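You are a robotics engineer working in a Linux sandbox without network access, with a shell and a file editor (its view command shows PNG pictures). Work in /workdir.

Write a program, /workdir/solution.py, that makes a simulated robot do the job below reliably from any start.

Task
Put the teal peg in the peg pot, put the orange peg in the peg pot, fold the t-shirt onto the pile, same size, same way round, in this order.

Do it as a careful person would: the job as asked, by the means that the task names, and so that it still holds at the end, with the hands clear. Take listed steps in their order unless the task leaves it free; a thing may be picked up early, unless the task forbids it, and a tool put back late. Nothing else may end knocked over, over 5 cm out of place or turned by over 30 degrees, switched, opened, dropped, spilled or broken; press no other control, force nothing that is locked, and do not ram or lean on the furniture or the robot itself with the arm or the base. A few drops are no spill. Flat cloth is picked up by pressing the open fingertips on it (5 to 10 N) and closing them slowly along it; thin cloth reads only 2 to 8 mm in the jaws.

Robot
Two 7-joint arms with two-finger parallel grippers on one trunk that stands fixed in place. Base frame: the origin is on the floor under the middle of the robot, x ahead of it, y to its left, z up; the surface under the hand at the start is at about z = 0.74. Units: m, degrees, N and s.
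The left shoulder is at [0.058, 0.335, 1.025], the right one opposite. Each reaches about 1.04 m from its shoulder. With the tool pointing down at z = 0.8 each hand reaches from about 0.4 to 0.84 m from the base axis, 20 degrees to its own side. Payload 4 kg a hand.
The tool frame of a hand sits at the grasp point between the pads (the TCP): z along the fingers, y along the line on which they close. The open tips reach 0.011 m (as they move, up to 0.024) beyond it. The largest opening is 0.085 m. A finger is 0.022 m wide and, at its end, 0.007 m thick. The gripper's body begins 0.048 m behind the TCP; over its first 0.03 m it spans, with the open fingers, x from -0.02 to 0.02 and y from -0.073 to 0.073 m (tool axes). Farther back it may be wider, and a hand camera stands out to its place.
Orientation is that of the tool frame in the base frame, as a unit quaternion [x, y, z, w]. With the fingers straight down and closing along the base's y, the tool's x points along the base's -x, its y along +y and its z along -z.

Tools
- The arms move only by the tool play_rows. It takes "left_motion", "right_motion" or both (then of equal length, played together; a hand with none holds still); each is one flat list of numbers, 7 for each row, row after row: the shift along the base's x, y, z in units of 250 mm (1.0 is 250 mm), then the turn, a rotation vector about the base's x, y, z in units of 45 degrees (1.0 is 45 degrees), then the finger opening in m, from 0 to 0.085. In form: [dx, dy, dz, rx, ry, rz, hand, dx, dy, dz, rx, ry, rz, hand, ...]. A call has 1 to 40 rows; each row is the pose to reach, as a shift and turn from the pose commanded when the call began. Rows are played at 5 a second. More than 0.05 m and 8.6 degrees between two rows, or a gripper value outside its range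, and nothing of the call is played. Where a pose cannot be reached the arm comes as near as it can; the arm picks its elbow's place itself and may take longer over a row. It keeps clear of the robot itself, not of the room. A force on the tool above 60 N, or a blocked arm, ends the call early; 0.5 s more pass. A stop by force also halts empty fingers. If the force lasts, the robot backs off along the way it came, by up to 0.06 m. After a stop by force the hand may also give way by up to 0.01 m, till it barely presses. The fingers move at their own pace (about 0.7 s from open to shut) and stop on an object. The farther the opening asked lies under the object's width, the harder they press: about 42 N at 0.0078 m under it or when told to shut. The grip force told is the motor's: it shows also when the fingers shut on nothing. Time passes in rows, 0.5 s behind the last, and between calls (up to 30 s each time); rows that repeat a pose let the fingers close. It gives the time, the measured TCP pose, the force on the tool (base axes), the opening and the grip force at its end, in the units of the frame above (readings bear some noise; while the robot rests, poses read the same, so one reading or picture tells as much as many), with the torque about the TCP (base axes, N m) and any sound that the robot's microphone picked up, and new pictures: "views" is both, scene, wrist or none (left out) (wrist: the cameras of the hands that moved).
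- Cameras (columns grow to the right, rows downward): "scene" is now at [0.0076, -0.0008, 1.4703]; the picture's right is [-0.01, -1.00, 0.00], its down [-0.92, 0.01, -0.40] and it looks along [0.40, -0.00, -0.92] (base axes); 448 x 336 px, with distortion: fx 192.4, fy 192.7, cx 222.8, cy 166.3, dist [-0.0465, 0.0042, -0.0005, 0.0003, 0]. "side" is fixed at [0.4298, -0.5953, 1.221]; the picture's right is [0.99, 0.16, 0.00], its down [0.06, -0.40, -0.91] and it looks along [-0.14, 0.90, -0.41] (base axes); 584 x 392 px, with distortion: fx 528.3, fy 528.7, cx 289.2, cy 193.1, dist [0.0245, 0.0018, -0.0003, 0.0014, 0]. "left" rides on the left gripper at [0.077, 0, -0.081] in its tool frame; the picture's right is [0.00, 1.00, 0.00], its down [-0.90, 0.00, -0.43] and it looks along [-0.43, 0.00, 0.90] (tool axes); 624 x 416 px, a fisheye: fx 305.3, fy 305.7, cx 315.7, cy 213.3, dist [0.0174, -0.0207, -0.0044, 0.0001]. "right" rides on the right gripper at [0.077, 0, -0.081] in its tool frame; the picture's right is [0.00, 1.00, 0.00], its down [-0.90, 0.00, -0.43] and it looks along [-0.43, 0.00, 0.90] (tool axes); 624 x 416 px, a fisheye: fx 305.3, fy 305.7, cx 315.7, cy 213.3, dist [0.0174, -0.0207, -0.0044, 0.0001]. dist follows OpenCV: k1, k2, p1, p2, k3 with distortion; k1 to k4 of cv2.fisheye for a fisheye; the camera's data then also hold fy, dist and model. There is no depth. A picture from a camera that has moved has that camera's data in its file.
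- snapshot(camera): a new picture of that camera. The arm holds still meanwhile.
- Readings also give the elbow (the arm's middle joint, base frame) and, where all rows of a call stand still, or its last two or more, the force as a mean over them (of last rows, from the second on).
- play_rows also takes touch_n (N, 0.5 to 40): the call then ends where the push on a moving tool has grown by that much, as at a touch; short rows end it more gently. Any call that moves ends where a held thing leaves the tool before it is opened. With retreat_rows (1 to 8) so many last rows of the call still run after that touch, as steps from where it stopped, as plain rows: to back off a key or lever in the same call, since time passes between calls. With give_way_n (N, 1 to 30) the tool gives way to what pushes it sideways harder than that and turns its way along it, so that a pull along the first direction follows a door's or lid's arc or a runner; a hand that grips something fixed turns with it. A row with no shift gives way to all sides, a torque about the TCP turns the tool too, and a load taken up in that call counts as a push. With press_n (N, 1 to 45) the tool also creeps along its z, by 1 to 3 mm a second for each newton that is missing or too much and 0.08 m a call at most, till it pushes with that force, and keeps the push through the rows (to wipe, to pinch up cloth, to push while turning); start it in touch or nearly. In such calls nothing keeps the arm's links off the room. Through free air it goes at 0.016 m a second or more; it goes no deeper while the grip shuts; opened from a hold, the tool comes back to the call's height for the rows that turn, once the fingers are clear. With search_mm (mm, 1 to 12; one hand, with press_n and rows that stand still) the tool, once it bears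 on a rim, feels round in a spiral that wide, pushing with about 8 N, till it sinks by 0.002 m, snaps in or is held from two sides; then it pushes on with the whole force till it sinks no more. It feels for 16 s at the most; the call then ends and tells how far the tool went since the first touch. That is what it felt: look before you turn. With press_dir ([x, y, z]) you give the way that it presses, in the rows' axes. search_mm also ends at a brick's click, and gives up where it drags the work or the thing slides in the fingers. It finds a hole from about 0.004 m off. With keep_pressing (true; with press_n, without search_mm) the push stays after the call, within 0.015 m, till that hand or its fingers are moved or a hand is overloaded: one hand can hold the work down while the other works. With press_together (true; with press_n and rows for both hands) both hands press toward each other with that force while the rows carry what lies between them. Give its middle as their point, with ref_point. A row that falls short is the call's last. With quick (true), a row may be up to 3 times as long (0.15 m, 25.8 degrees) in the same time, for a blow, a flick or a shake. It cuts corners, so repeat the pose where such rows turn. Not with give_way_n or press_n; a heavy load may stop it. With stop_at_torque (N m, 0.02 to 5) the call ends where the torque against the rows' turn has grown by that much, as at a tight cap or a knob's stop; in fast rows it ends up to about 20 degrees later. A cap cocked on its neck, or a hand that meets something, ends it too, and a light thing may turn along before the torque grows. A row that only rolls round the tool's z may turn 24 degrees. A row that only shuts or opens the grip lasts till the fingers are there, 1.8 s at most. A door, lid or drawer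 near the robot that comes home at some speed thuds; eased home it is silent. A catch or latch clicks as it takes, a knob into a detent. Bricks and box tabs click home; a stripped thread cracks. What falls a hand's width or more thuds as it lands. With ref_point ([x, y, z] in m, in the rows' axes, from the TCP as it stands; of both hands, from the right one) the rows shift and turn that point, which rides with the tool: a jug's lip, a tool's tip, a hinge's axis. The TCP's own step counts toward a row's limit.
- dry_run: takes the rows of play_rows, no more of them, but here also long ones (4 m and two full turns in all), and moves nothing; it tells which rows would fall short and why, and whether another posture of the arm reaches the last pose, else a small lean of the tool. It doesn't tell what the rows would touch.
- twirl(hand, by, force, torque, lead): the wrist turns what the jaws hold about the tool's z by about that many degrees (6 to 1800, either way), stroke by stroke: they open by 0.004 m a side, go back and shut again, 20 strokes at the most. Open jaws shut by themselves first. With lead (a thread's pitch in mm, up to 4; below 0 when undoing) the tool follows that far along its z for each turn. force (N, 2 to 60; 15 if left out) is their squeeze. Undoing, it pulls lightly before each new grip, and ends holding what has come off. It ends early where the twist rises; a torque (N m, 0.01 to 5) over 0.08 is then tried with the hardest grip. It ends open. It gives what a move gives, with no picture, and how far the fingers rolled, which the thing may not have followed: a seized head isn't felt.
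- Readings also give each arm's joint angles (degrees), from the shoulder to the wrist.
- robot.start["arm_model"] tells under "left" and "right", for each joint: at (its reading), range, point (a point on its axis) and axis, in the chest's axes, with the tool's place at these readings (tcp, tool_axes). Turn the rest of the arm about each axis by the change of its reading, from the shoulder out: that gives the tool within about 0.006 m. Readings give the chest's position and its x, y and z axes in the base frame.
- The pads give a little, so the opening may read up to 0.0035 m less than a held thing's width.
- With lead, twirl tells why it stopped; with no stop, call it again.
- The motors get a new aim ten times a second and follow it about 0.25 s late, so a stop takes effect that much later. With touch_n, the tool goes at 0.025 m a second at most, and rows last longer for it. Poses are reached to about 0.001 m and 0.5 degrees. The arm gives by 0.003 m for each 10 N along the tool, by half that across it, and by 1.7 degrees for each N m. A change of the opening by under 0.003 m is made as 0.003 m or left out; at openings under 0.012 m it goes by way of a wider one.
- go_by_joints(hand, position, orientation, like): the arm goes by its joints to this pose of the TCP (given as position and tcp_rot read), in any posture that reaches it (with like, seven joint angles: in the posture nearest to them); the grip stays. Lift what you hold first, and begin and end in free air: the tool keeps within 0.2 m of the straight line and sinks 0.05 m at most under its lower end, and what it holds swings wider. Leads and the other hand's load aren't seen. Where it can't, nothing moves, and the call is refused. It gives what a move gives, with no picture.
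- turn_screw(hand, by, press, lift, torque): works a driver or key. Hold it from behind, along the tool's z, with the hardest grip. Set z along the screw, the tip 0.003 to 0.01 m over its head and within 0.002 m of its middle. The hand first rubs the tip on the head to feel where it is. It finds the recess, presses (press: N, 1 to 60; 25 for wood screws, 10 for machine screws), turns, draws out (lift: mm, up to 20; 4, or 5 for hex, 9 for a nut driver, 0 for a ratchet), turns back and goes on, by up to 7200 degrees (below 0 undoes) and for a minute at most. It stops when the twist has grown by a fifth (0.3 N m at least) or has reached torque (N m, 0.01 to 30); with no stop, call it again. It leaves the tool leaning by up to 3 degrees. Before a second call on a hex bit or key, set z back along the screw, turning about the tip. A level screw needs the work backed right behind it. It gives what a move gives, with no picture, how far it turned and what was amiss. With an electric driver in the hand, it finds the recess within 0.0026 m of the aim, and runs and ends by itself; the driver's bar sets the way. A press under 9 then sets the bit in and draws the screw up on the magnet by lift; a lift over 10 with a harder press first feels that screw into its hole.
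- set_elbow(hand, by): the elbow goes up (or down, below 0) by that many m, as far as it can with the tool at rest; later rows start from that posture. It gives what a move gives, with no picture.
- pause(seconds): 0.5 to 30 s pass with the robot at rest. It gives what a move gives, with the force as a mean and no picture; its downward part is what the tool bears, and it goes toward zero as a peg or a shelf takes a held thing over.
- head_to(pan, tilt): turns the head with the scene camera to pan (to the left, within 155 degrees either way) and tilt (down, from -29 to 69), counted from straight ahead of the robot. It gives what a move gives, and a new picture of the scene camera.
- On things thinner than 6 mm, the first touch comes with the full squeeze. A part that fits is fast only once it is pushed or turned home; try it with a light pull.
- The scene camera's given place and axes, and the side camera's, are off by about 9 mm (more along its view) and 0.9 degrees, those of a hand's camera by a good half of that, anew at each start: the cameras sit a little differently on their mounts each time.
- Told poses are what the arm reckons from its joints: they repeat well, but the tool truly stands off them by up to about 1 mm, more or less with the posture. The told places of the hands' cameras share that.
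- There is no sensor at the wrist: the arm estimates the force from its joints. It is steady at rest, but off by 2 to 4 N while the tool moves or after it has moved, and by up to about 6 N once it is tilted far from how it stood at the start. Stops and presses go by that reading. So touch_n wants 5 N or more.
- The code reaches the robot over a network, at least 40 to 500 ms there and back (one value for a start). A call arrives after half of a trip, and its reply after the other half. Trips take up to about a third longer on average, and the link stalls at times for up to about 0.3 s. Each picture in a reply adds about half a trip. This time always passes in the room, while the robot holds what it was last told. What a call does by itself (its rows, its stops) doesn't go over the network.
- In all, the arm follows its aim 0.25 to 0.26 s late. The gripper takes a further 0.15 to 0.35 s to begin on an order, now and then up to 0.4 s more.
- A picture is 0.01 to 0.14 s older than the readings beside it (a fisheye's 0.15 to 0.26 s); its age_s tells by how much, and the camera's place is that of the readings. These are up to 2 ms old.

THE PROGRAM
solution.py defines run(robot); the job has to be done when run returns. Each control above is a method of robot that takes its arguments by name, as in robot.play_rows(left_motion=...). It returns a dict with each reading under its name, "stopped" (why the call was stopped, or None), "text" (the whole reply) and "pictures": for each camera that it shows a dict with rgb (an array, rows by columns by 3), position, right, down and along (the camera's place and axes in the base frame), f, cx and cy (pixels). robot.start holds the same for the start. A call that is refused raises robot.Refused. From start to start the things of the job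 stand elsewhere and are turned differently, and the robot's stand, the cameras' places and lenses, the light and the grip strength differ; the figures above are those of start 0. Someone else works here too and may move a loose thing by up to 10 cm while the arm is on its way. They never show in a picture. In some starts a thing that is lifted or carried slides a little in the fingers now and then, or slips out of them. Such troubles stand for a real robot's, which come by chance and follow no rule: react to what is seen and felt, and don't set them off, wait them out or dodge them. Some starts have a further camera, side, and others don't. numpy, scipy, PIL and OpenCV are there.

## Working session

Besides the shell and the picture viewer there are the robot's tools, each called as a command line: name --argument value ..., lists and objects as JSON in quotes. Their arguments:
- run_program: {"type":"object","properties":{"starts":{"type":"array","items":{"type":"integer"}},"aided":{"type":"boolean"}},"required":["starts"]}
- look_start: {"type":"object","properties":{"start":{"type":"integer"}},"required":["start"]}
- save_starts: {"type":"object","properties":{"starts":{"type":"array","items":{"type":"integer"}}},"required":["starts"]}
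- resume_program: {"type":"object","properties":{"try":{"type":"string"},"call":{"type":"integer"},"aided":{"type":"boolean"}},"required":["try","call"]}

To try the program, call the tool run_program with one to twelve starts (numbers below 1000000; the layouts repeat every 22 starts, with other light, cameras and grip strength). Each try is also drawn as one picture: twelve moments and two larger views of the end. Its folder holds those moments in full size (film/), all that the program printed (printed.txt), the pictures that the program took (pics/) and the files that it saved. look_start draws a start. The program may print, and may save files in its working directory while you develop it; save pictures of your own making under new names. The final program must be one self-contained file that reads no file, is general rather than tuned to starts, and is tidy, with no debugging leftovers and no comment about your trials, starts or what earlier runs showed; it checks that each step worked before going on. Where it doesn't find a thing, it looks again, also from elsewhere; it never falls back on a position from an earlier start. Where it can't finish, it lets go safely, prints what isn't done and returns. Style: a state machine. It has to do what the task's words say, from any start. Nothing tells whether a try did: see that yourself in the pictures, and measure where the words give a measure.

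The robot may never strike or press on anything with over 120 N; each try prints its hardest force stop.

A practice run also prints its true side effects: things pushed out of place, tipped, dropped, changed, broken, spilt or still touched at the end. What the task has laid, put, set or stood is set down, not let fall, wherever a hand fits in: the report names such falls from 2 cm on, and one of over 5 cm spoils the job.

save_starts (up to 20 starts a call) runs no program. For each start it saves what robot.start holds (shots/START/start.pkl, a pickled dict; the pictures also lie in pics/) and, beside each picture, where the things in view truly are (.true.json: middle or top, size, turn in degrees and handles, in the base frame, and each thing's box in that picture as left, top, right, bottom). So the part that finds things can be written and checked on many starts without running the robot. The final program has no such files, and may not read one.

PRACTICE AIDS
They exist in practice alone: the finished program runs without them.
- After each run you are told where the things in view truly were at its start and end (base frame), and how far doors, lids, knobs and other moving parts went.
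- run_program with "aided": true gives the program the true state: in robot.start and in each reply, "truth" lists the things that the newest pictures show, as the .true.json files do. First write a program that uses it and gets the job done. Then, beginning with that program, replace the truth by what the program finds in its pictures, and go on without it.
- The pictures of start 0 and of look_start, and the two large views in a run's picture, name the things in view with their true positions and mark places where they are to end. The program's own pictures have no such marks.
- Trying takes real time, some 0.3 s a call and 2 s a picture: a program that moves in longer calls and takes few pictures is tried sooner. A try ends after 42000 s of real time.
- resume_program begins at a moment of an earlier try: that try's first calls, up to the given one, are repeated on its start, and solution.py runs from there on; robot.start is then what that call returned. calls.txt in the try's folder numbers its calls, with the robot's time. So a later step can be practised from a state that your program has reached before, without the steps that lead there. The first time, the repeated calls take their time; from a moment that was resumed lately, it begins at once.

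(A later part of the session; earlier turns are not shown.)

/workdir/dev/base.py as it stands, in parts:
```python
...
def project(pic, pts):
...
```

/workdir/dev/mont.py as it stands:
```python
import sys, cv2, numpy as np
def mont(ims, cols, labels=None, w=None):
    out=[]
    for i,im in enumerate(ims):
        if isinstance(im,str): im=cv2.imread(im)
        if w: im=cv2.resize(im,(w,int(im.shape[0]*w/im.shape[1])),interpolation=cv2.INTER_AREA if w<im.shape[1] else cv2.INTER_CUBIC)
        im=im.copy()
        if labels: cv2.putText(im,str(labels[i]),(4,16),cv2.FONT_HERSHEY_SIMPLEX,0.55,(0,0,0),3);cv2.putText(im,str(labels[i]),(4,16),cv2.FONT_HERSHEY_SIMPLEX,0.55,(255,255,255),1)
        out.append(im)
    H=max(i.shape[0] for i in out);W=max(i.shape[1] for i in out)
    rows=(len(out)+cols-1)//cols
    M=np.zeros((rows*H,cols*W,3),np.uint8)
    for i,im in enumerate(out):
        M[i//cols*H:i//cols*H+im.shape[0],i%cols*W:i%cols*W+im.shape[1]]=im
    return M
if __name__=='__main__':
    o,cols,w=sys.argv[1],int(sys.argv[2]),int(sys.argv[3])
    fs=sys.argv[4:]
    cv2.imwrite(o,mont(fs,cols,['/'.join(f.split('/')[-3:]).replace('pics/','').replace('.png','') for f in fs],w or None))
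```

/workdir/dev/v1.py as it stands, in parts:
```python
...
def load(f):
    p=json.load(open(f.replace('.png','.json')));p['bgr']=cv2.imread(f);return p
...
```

View /workdir/tmp/m1.png

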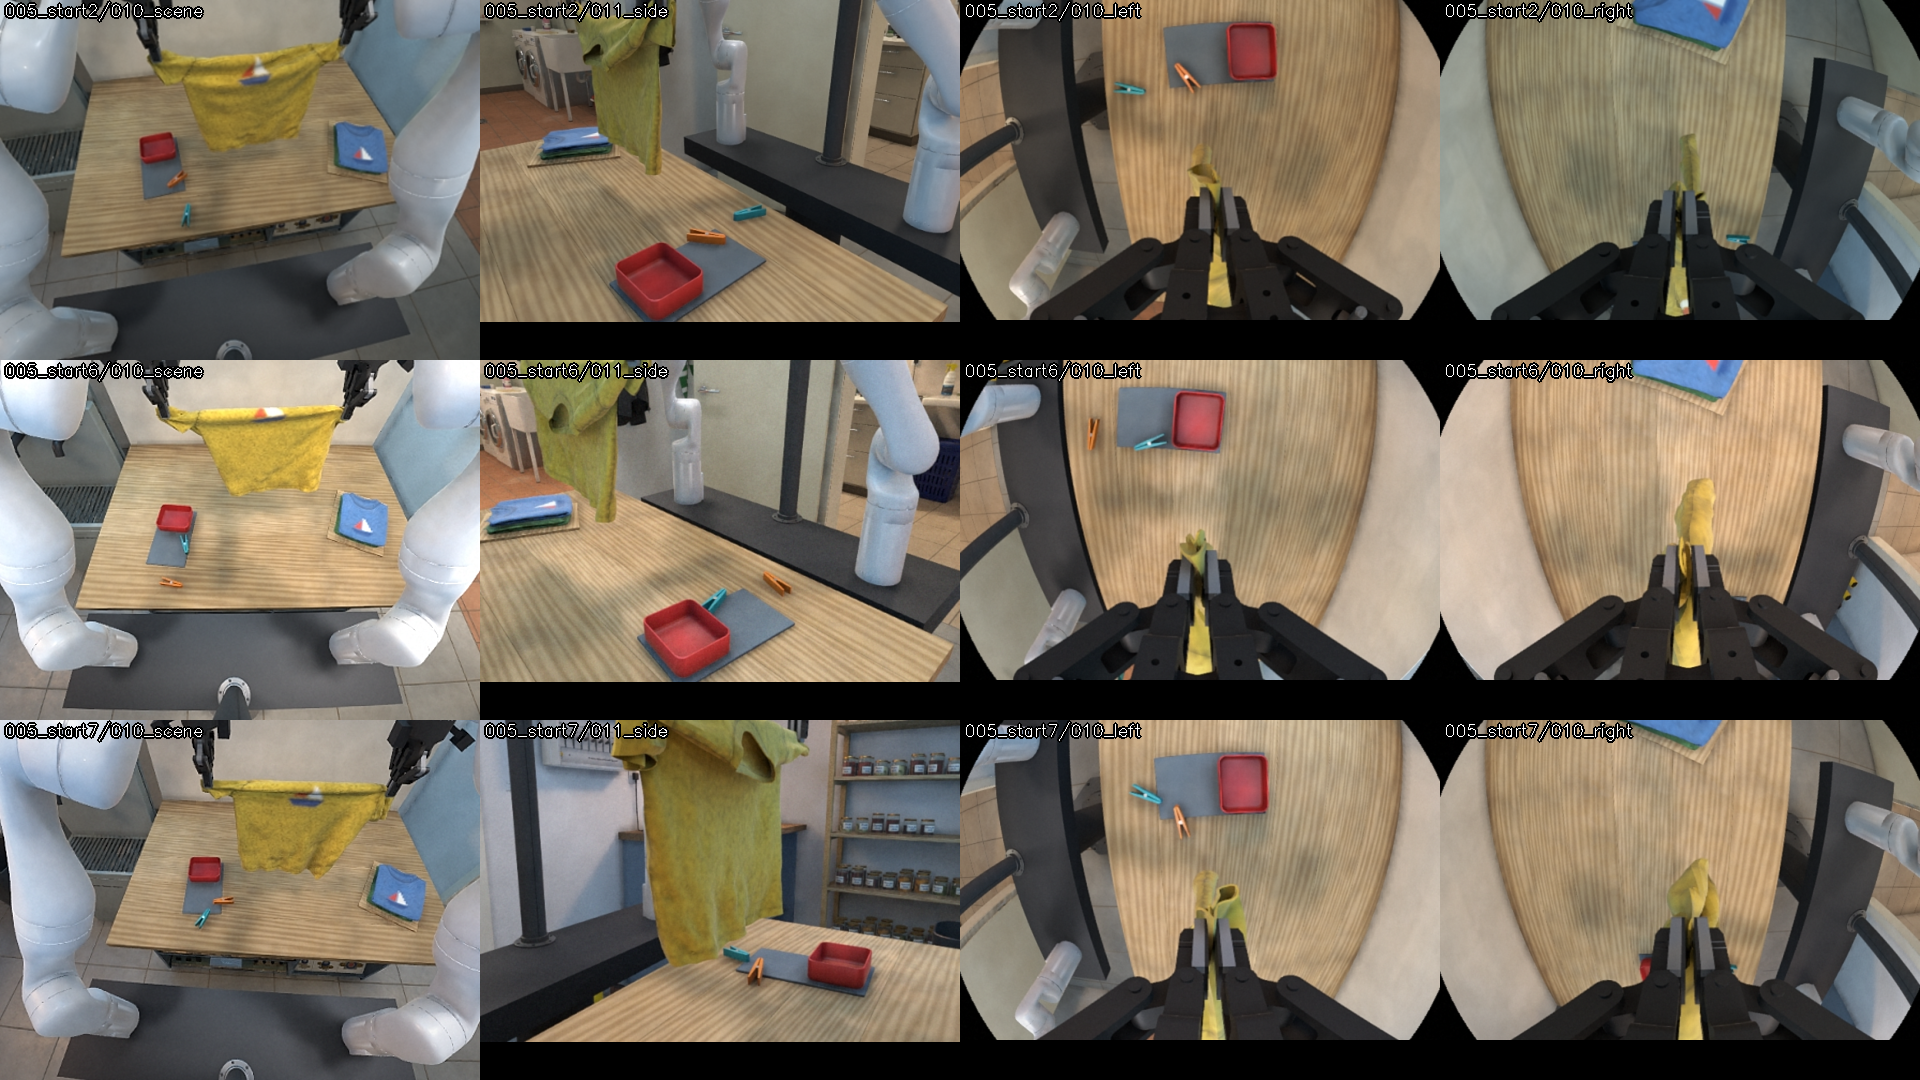

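```bash
cd /workdir; cat > dev/v3.py <<'E'
import sys,json,pickle;sys.path.insert(0,'dev')
from base import *
from mont import mont
from v1 import load
res=0.004
def om(p,z=0.74):
    xs=np.arange(1.35,-0.0,-res);ys=np.arange(0.95,-0.95,-res)
    X,Y=np.meshgrid(xs,ys,indexing='ij')
    uv=project(p,np.stack([X,Y,np.full_like(X,z)],-1)).astype(np.float32)
    return cv2.remap(p['bgr'],uv[...,0],uv[...,1],cv2.INTER_LINEAR)
px=lambda x,y:(int((0.95-y)/res),int((1.35-x)/res))
ims=[]
for s in range(22):
    im=om(load(f'shots/{s}/pics/000_scene.png'))
    for y in(.33,-.33): cv2.circle(im,px(.06,y),int(.76/res),(0,0,255),1)
    for x in np.arange(0,1.3,.2):
        for y in np.arange(-.8,.81,.2): cv2.drawMarker(im,px(x,y),(255,0,0),0,5)
    ims.append(im)
cv2.imwrite('tmp/m1.png',mont(ims[:12],4,list(range(12))));cv2.imwrite('tmp/m2.png',mont(ims[12:],4,list(range(12,22))))
E
python3 dev/v3.py
```

```text
(no output)
```

View /workdir/tmp/m1.png

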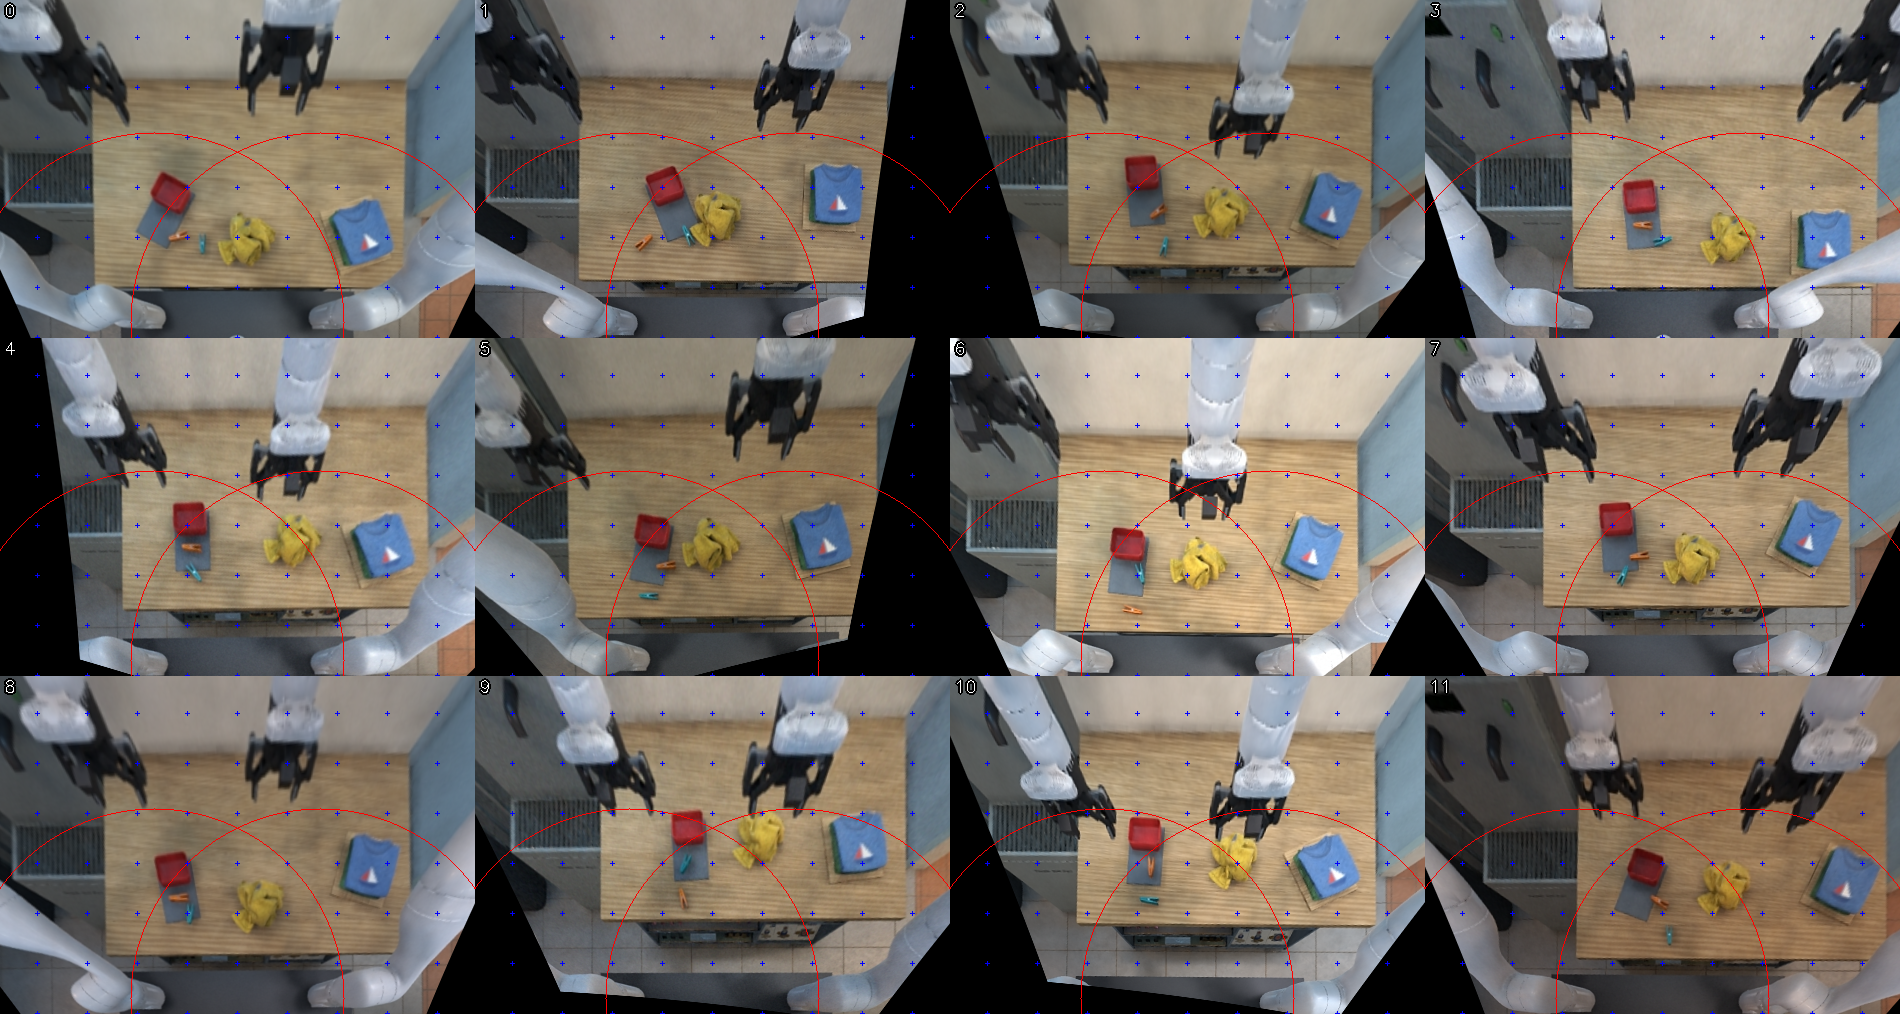

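View /workdir/tmp/m2.png

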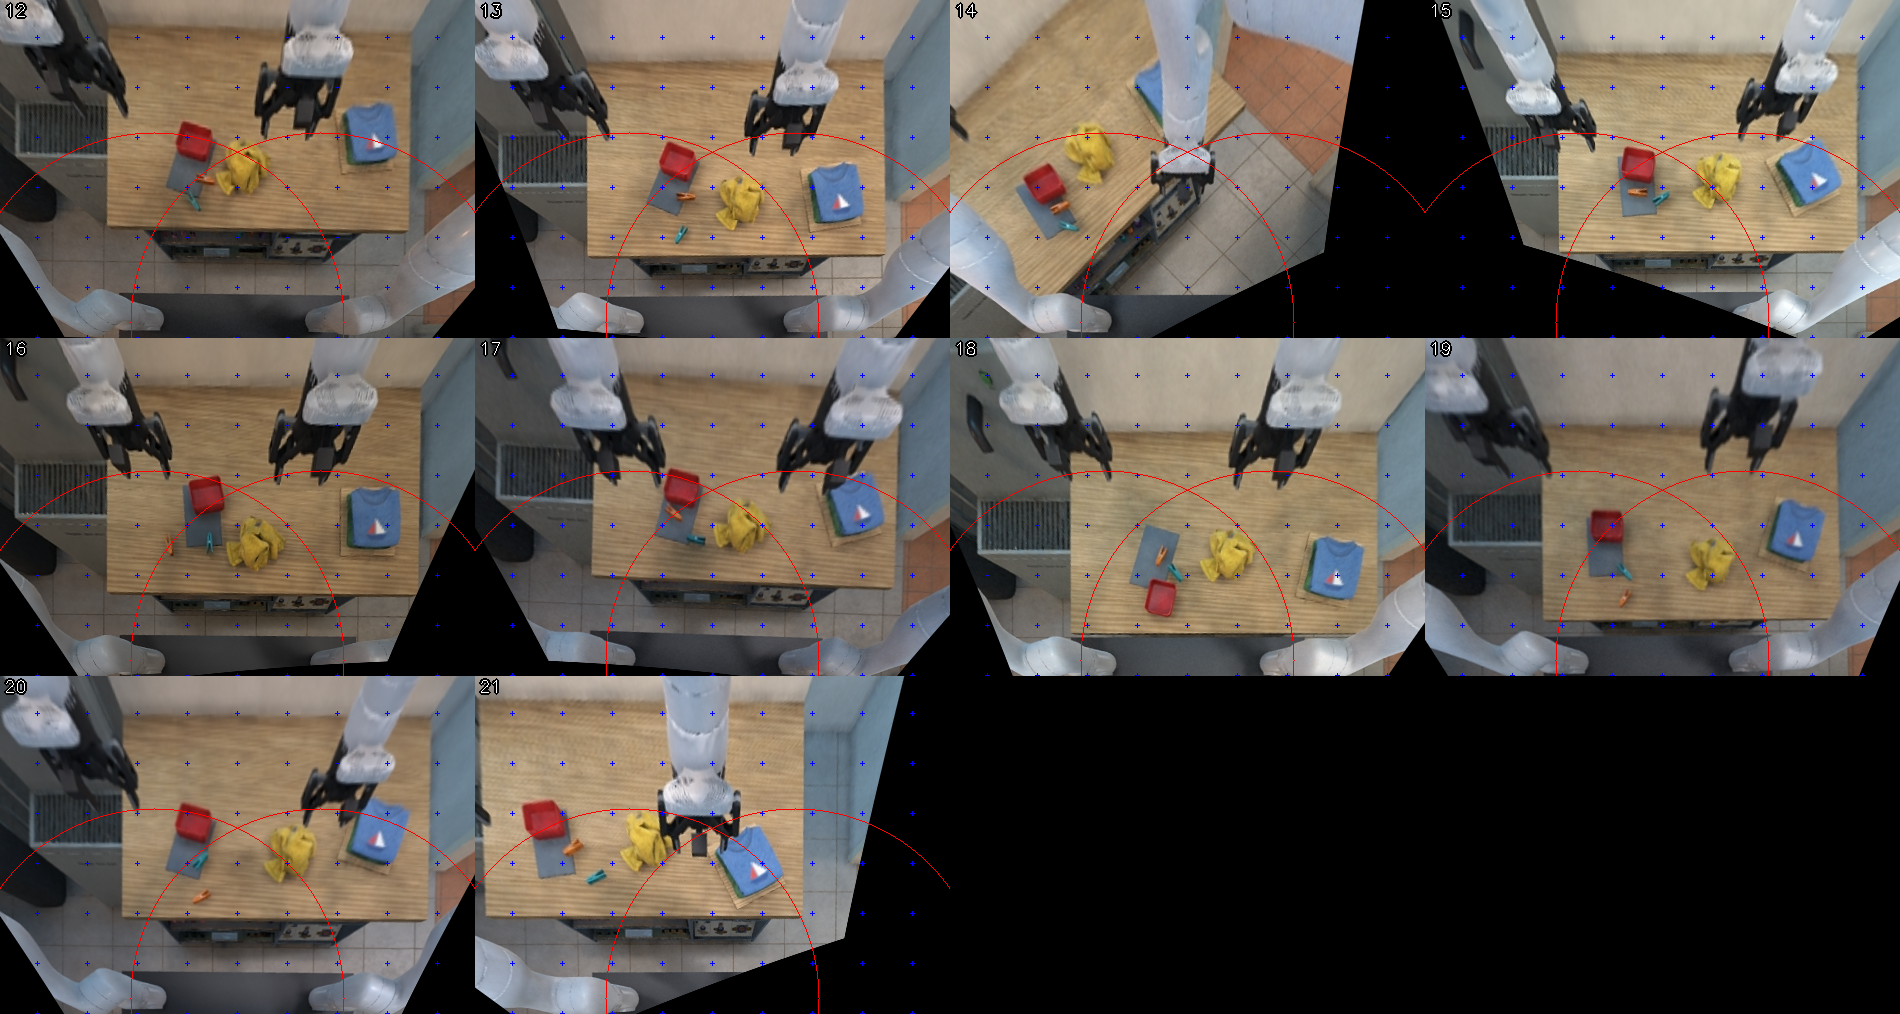

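```bash
cd /workdir; python3 - <<'E'
import pickle,numpy as np
for s in range(40):
    d=pickle.load(open(f'shots/{s}/start.pkl','rb'))
    print(s,d['left_joint angles'],d['right_joint angles'],[ (round(p['f']),p['rgb'].shape[:2]) for c,p in d['pictures'].items() if c in('scene','left')])
m=d['arm_model']['left'];P=np.array(m['point']);print(np.linalg.norm(P[3]-P[1]),np.linalg.norm(P[5]-P[3]),np.linalg.norm(P[5]-m['tcp']))
E
grep -h "allow" runs/005_start2/printed.txt | head
```

```text
0 [-26.2, 17.8, -44.5, 86.5, 12.9, 80.8, 161.1] [21.3, 22.5, -18.0, 70.5, 6.8, 88.0, 141.7] [(192, (336, 448)), (305, (416, 624))]
1 [126.9, -40.9, 75.7, 86.8, 40.4, 101.7, 134.3] [-1.9, 30.8, -38.4, 75.3, 18.8, 80.2, 144.4] [(228, (336, 448)), (305, (416, 624))]
2 [-24.6, 32.8, -67.5, 78.3, 30.1, 88.0, 139.8] [2.2, 21.1, -36.3, 85.7, 12.6, 77.2, 140.6] [(235, (336, 448)), (305, (416, 624))]
3 [0.1, 34.2, -42.6, 70.9, 22.5, 83.2, 139.8] [121.0, -34.0, 80.6, 87.1, 33.9, 97.7, 142.8] [(196, (336, 448)), (305, (416, 624))]
4 [-12.2, 25.2, -39.3, 84.7, 16.1, 75.9, 151.7] [7.0, 22.7, -33.1, 84.2, 12.6, 76.7, 138.9] [(219, (336, 448)), (305, (416, 624))]
5 [29.2, 24.0, 55.9, 90.5, -20.3, 76.3, -150.8] [25.1, 23.1, -14.0, 67.1, 5.6, 90.4, 142.1] [(253, (336, 448)), (305, (416, 624))]
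6 [-43.2, 22.1, -69.1, 81.1, 20.7, 90.5, 155.9] [37.5, 16.2, -6.7, 83.2, 1.8, 80.7, 135.9] [(213, (336, 448)), (305, (416, 624))]
7 [-24.6, 19.6, -64.6, 84.2, 17.8, 87.2, 140.5] [-26.5, 17.8, -64.2, 82.9, 16.0, 89.1, 143.2] [(218, (336, 448)), (305, (416, 624))]
8 [140.9, -44.9, 83.8, 86.1, 45.0, 97.1, 127.4] [9.7, 35.0, -31.8, 66.9, 17.7, 82.7, 141.1] [(191, (336, 448)), (305, (416, 624))]
9 [-2.7, 24.4, -28.8, 79.5, 11.6, 79.2, 153.8] [4.9, 19.2, -33.1, 77.4, 10.4, 86.4, 142.8] [(225, (336, 448)), (305, (416, 624))]
10 [-14.8, 22.2, -36.9, 87.9, 13.4, 74.3, 156.4] [4.3, 21.6, -36.2, 81.1, 12.7, 81.3, 139.4] [(248, (336, 448)), (305, (416, 624))]
11 [5.9, 32.5, -30.5, 73.9, 16.2, 77.8, 144.1] [-34.9, 20.2, -73.9, 88.4, 19.6, 86.0, 140.7] [(192, (336, 448)), (305, (416, 624))]
12 [-36.1, 37.0, -79.1, 76.8, 36.4, 94.1, 142.6] [12.5, 19.7, -24.8, 75.3, 8.1, 86.8, 143.5] [(191, (336, 448)), (305, (416, 624))]
13 [-39.2, 28.2, -73.7, 83.1, 27.1, 88.5, 146.8] [-2.2, 19.5, -40.3, 82.9, 12.5, 82.3, 141.9] [(221, (336, 448)), (305, (416, 624))]
14 [-8.8, 27.2, 35.9, 74.0, -15.7, 83.7, -136.6] [46.8, 22.5, 0.0, 83.5, -0.1, 73.9, 133.1] [(207, (336, 448)), (305, (416, 624))]
15 [-25.5, 38.0, -70.9, 84.9, 36.0, 82.5, 133.7] [-29.9, 28.7, -64.9, 82.7, 25.9, 84.8, 145.4] [(214, (336, 448)), (305, (416, 624))]
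16 [-16.3, 27.2, -47.7, 83.0, 20.2, 78.6, 147.8] [6.7, 19.4, -30.6, 80.2, 9.8, 83.0, 143.0] [(234, (336, 448)), (305, (416, 624))]
17 [-0.6, 16.0, -33.6, 83.8, 8.8, 82.9, 146.9] [-25.7, 17.8, -62.8, 84.8, 15.8, 86.9, 143.2] [(204, (336, 448)), (305, (416, 624))]
18 [-17.7, 25.4, -46.6, 83.3, 18.5, 79.2, 150.4] [-4.2, 18.1, -40.8, 82.9, 11.8, 83.3, 143.4] [(205, (336, 448)), (305, (416, 624))]
19 [-35.4, 21.5, -59.4, 84.6, 18.5, 84.4, 156.1] [2.4, 16.4, -32.1, 76.9, 8.7, 89.1, 146.4] [(192, (336, 448)), (305, (416, 624))]
20 [-37.2, 29.5, -73.4, 83.2, 28.2, 87.9, 144.9] [-19.7, 31.1, -55.3, 85.3, 25.8, 77.1, 142.6] [(215, (336, 448)), (305, (416, 624))]
21 [-0.4, 7.5, 29.8, 86.3, -3.7, 87.1, -149.8] [51.5, 23.9, 3.3, 70.9, -1.2, 85.3, 131.8] [(233, (336, 448)), (305, (416, 624))]
22 [-27.8, 16.6, -44.6, 84.6, 11.7, 83.6, 163.2] [41.2, 18.9, -3.1, 89.0, 1.0, 72.2, 135.6] [(204, (336, 448)), (305, (416, 624))]
23 [41.4, 25.1, 66.5, 83.5, -22.9, 86.2, -155.4] [1.6, 21.0, -38.0, 82.6, 12.9, 80.7, 140.2] [(216, (336, 448)), (305, (416, 624))]
24 [-15.7, 30.7, -54.5, 77.7, 24.8, 83.8, 142.5] [5.0, 18.9, -33.2, 74.6, 10.2, 89.4, 143.1] [(246, (336, 448)), (305, (416, 624))]
25 [14.5, 35.2, -25.7, 64.4, 14.6, 83.4, 142.3] [-31.4, 33.7, -72.6, 84.1, 32.1, 85.4, 139.2] [(193, (336, 448)), (305, (416, 624))]
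26 [-16.9, 23.2, -43.7, 80.6, 15.9, 82.5, 153.4] [11.4, 21.6, -28.2, 78.5, 10.1, 82.2, 140.9] [(193, (336, 448)), (305, (416, 624))]
27 [30.0, 26.9, 66.0, 79.4, -24.4, 88.9, -146.0] [45.4, 18.8, 0.4, 71.5, -0.1, 89.7, 134.9] [(202, (336, 448)), (305, (416, 624))]
28 [34.3, 25.0, 67.1, 81.7, -22.9, 88.1, -148.5] [-3.1, 31.2, -40.7, 75.1, 19.9, 80.6, 143.6] [(239, (336, 448)), (305, (416, 624))]
29 [137.4, -43.3, 80.9, 84.5, 43.5, 100.1, 129.6] [-15.8, 30.9, -52.5, 81.9, 24.5, 79.1, 142.8] [(216, (336, 448)), (305, (416, 624))]
30 [-47.1, 32.5, -86.5, 84.3, 32.4, 92.8, 143.0] [14.7, 22.8, -25.0, 79.2, 9.5, 80.2, 140.3] [(226, (336, 448)), (305, (416, 624))]
31 [3.3, 15.8, -29.3, 82.1, 7.6, 84.2, 147.6] [-4.9, 30.9, -41.5, 77.1, 20.2, 79.5, 143.8] [(230, (336, 448)), (305, (416, 624))]
32 [-6.7, 15.4, -38.8, 86.8, 9.8, 81.2, 147.4] [-6.6, 31.3, -42.9, 79.6, 21.2, 77.2, 143.3] [(198, (336, 448)), (305, (416, 624))]
33 [18.7, 22.0, -20.8, 70.1, 7.6, 89.2, 141.7] [-52.1, 28.9, -86.1, 84.1, 28.9, 93.3, 148.4] [(249, (336, 448)), (305, (416, 624))]
34 [-5.7, 15.8, -38.6, 85.5, 9.9, 82.2, 146.8] [2.8, 18.8, -35.2, 76.6, 10.7, 87.9, 143.0] [(207, (336, 448)), (305, (416, 624))]
35 [-8.4, 13.7, -38.6, 85.1, 8.5, 84.2, 149.7] [4.9, 18.8, -32.4, 78.1, 10.0, 85.9, 143.4] [(234, (336, 448)), (305, (416, 624))]
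36 [-11.7, 12.2, 28.2, 100.0, -6.1, 69.3, -138.4] [51.0, 25.9, 0.1, 71.2, -0.1, 82.8, 129.1] [(194, (336, 448)), (305, (416, 624))]
37 [9.9, 19.4, -27.0, 78.6, 8.7, 84.1, 143.5] [-31.9, 21.6, -72.2, 89.7, 20.6, 83.8, 138.5] [(237, (336, 448)), (305, (416, 624))]
38 [-9.2, 20.9, -27.5, 90.3, 10.0, 71.2, 159.9] [16.8, 21.5, -22.9, 70.3, 8.2, 89.7, 141.8] [(197, (336, 448)), (305, (416, 624))]
39 [-7.0, 18.7, -22.4, 90.3, 7.4, 72.5, 163.5] [-29.4, 21.4, -72.0, 83.6, 20.3, 89.5, 138.4] [(243, (336, 448)), (305, (416, 624))]
0.42073148206427335 0.3144684562877492 0.30950025848131374
```

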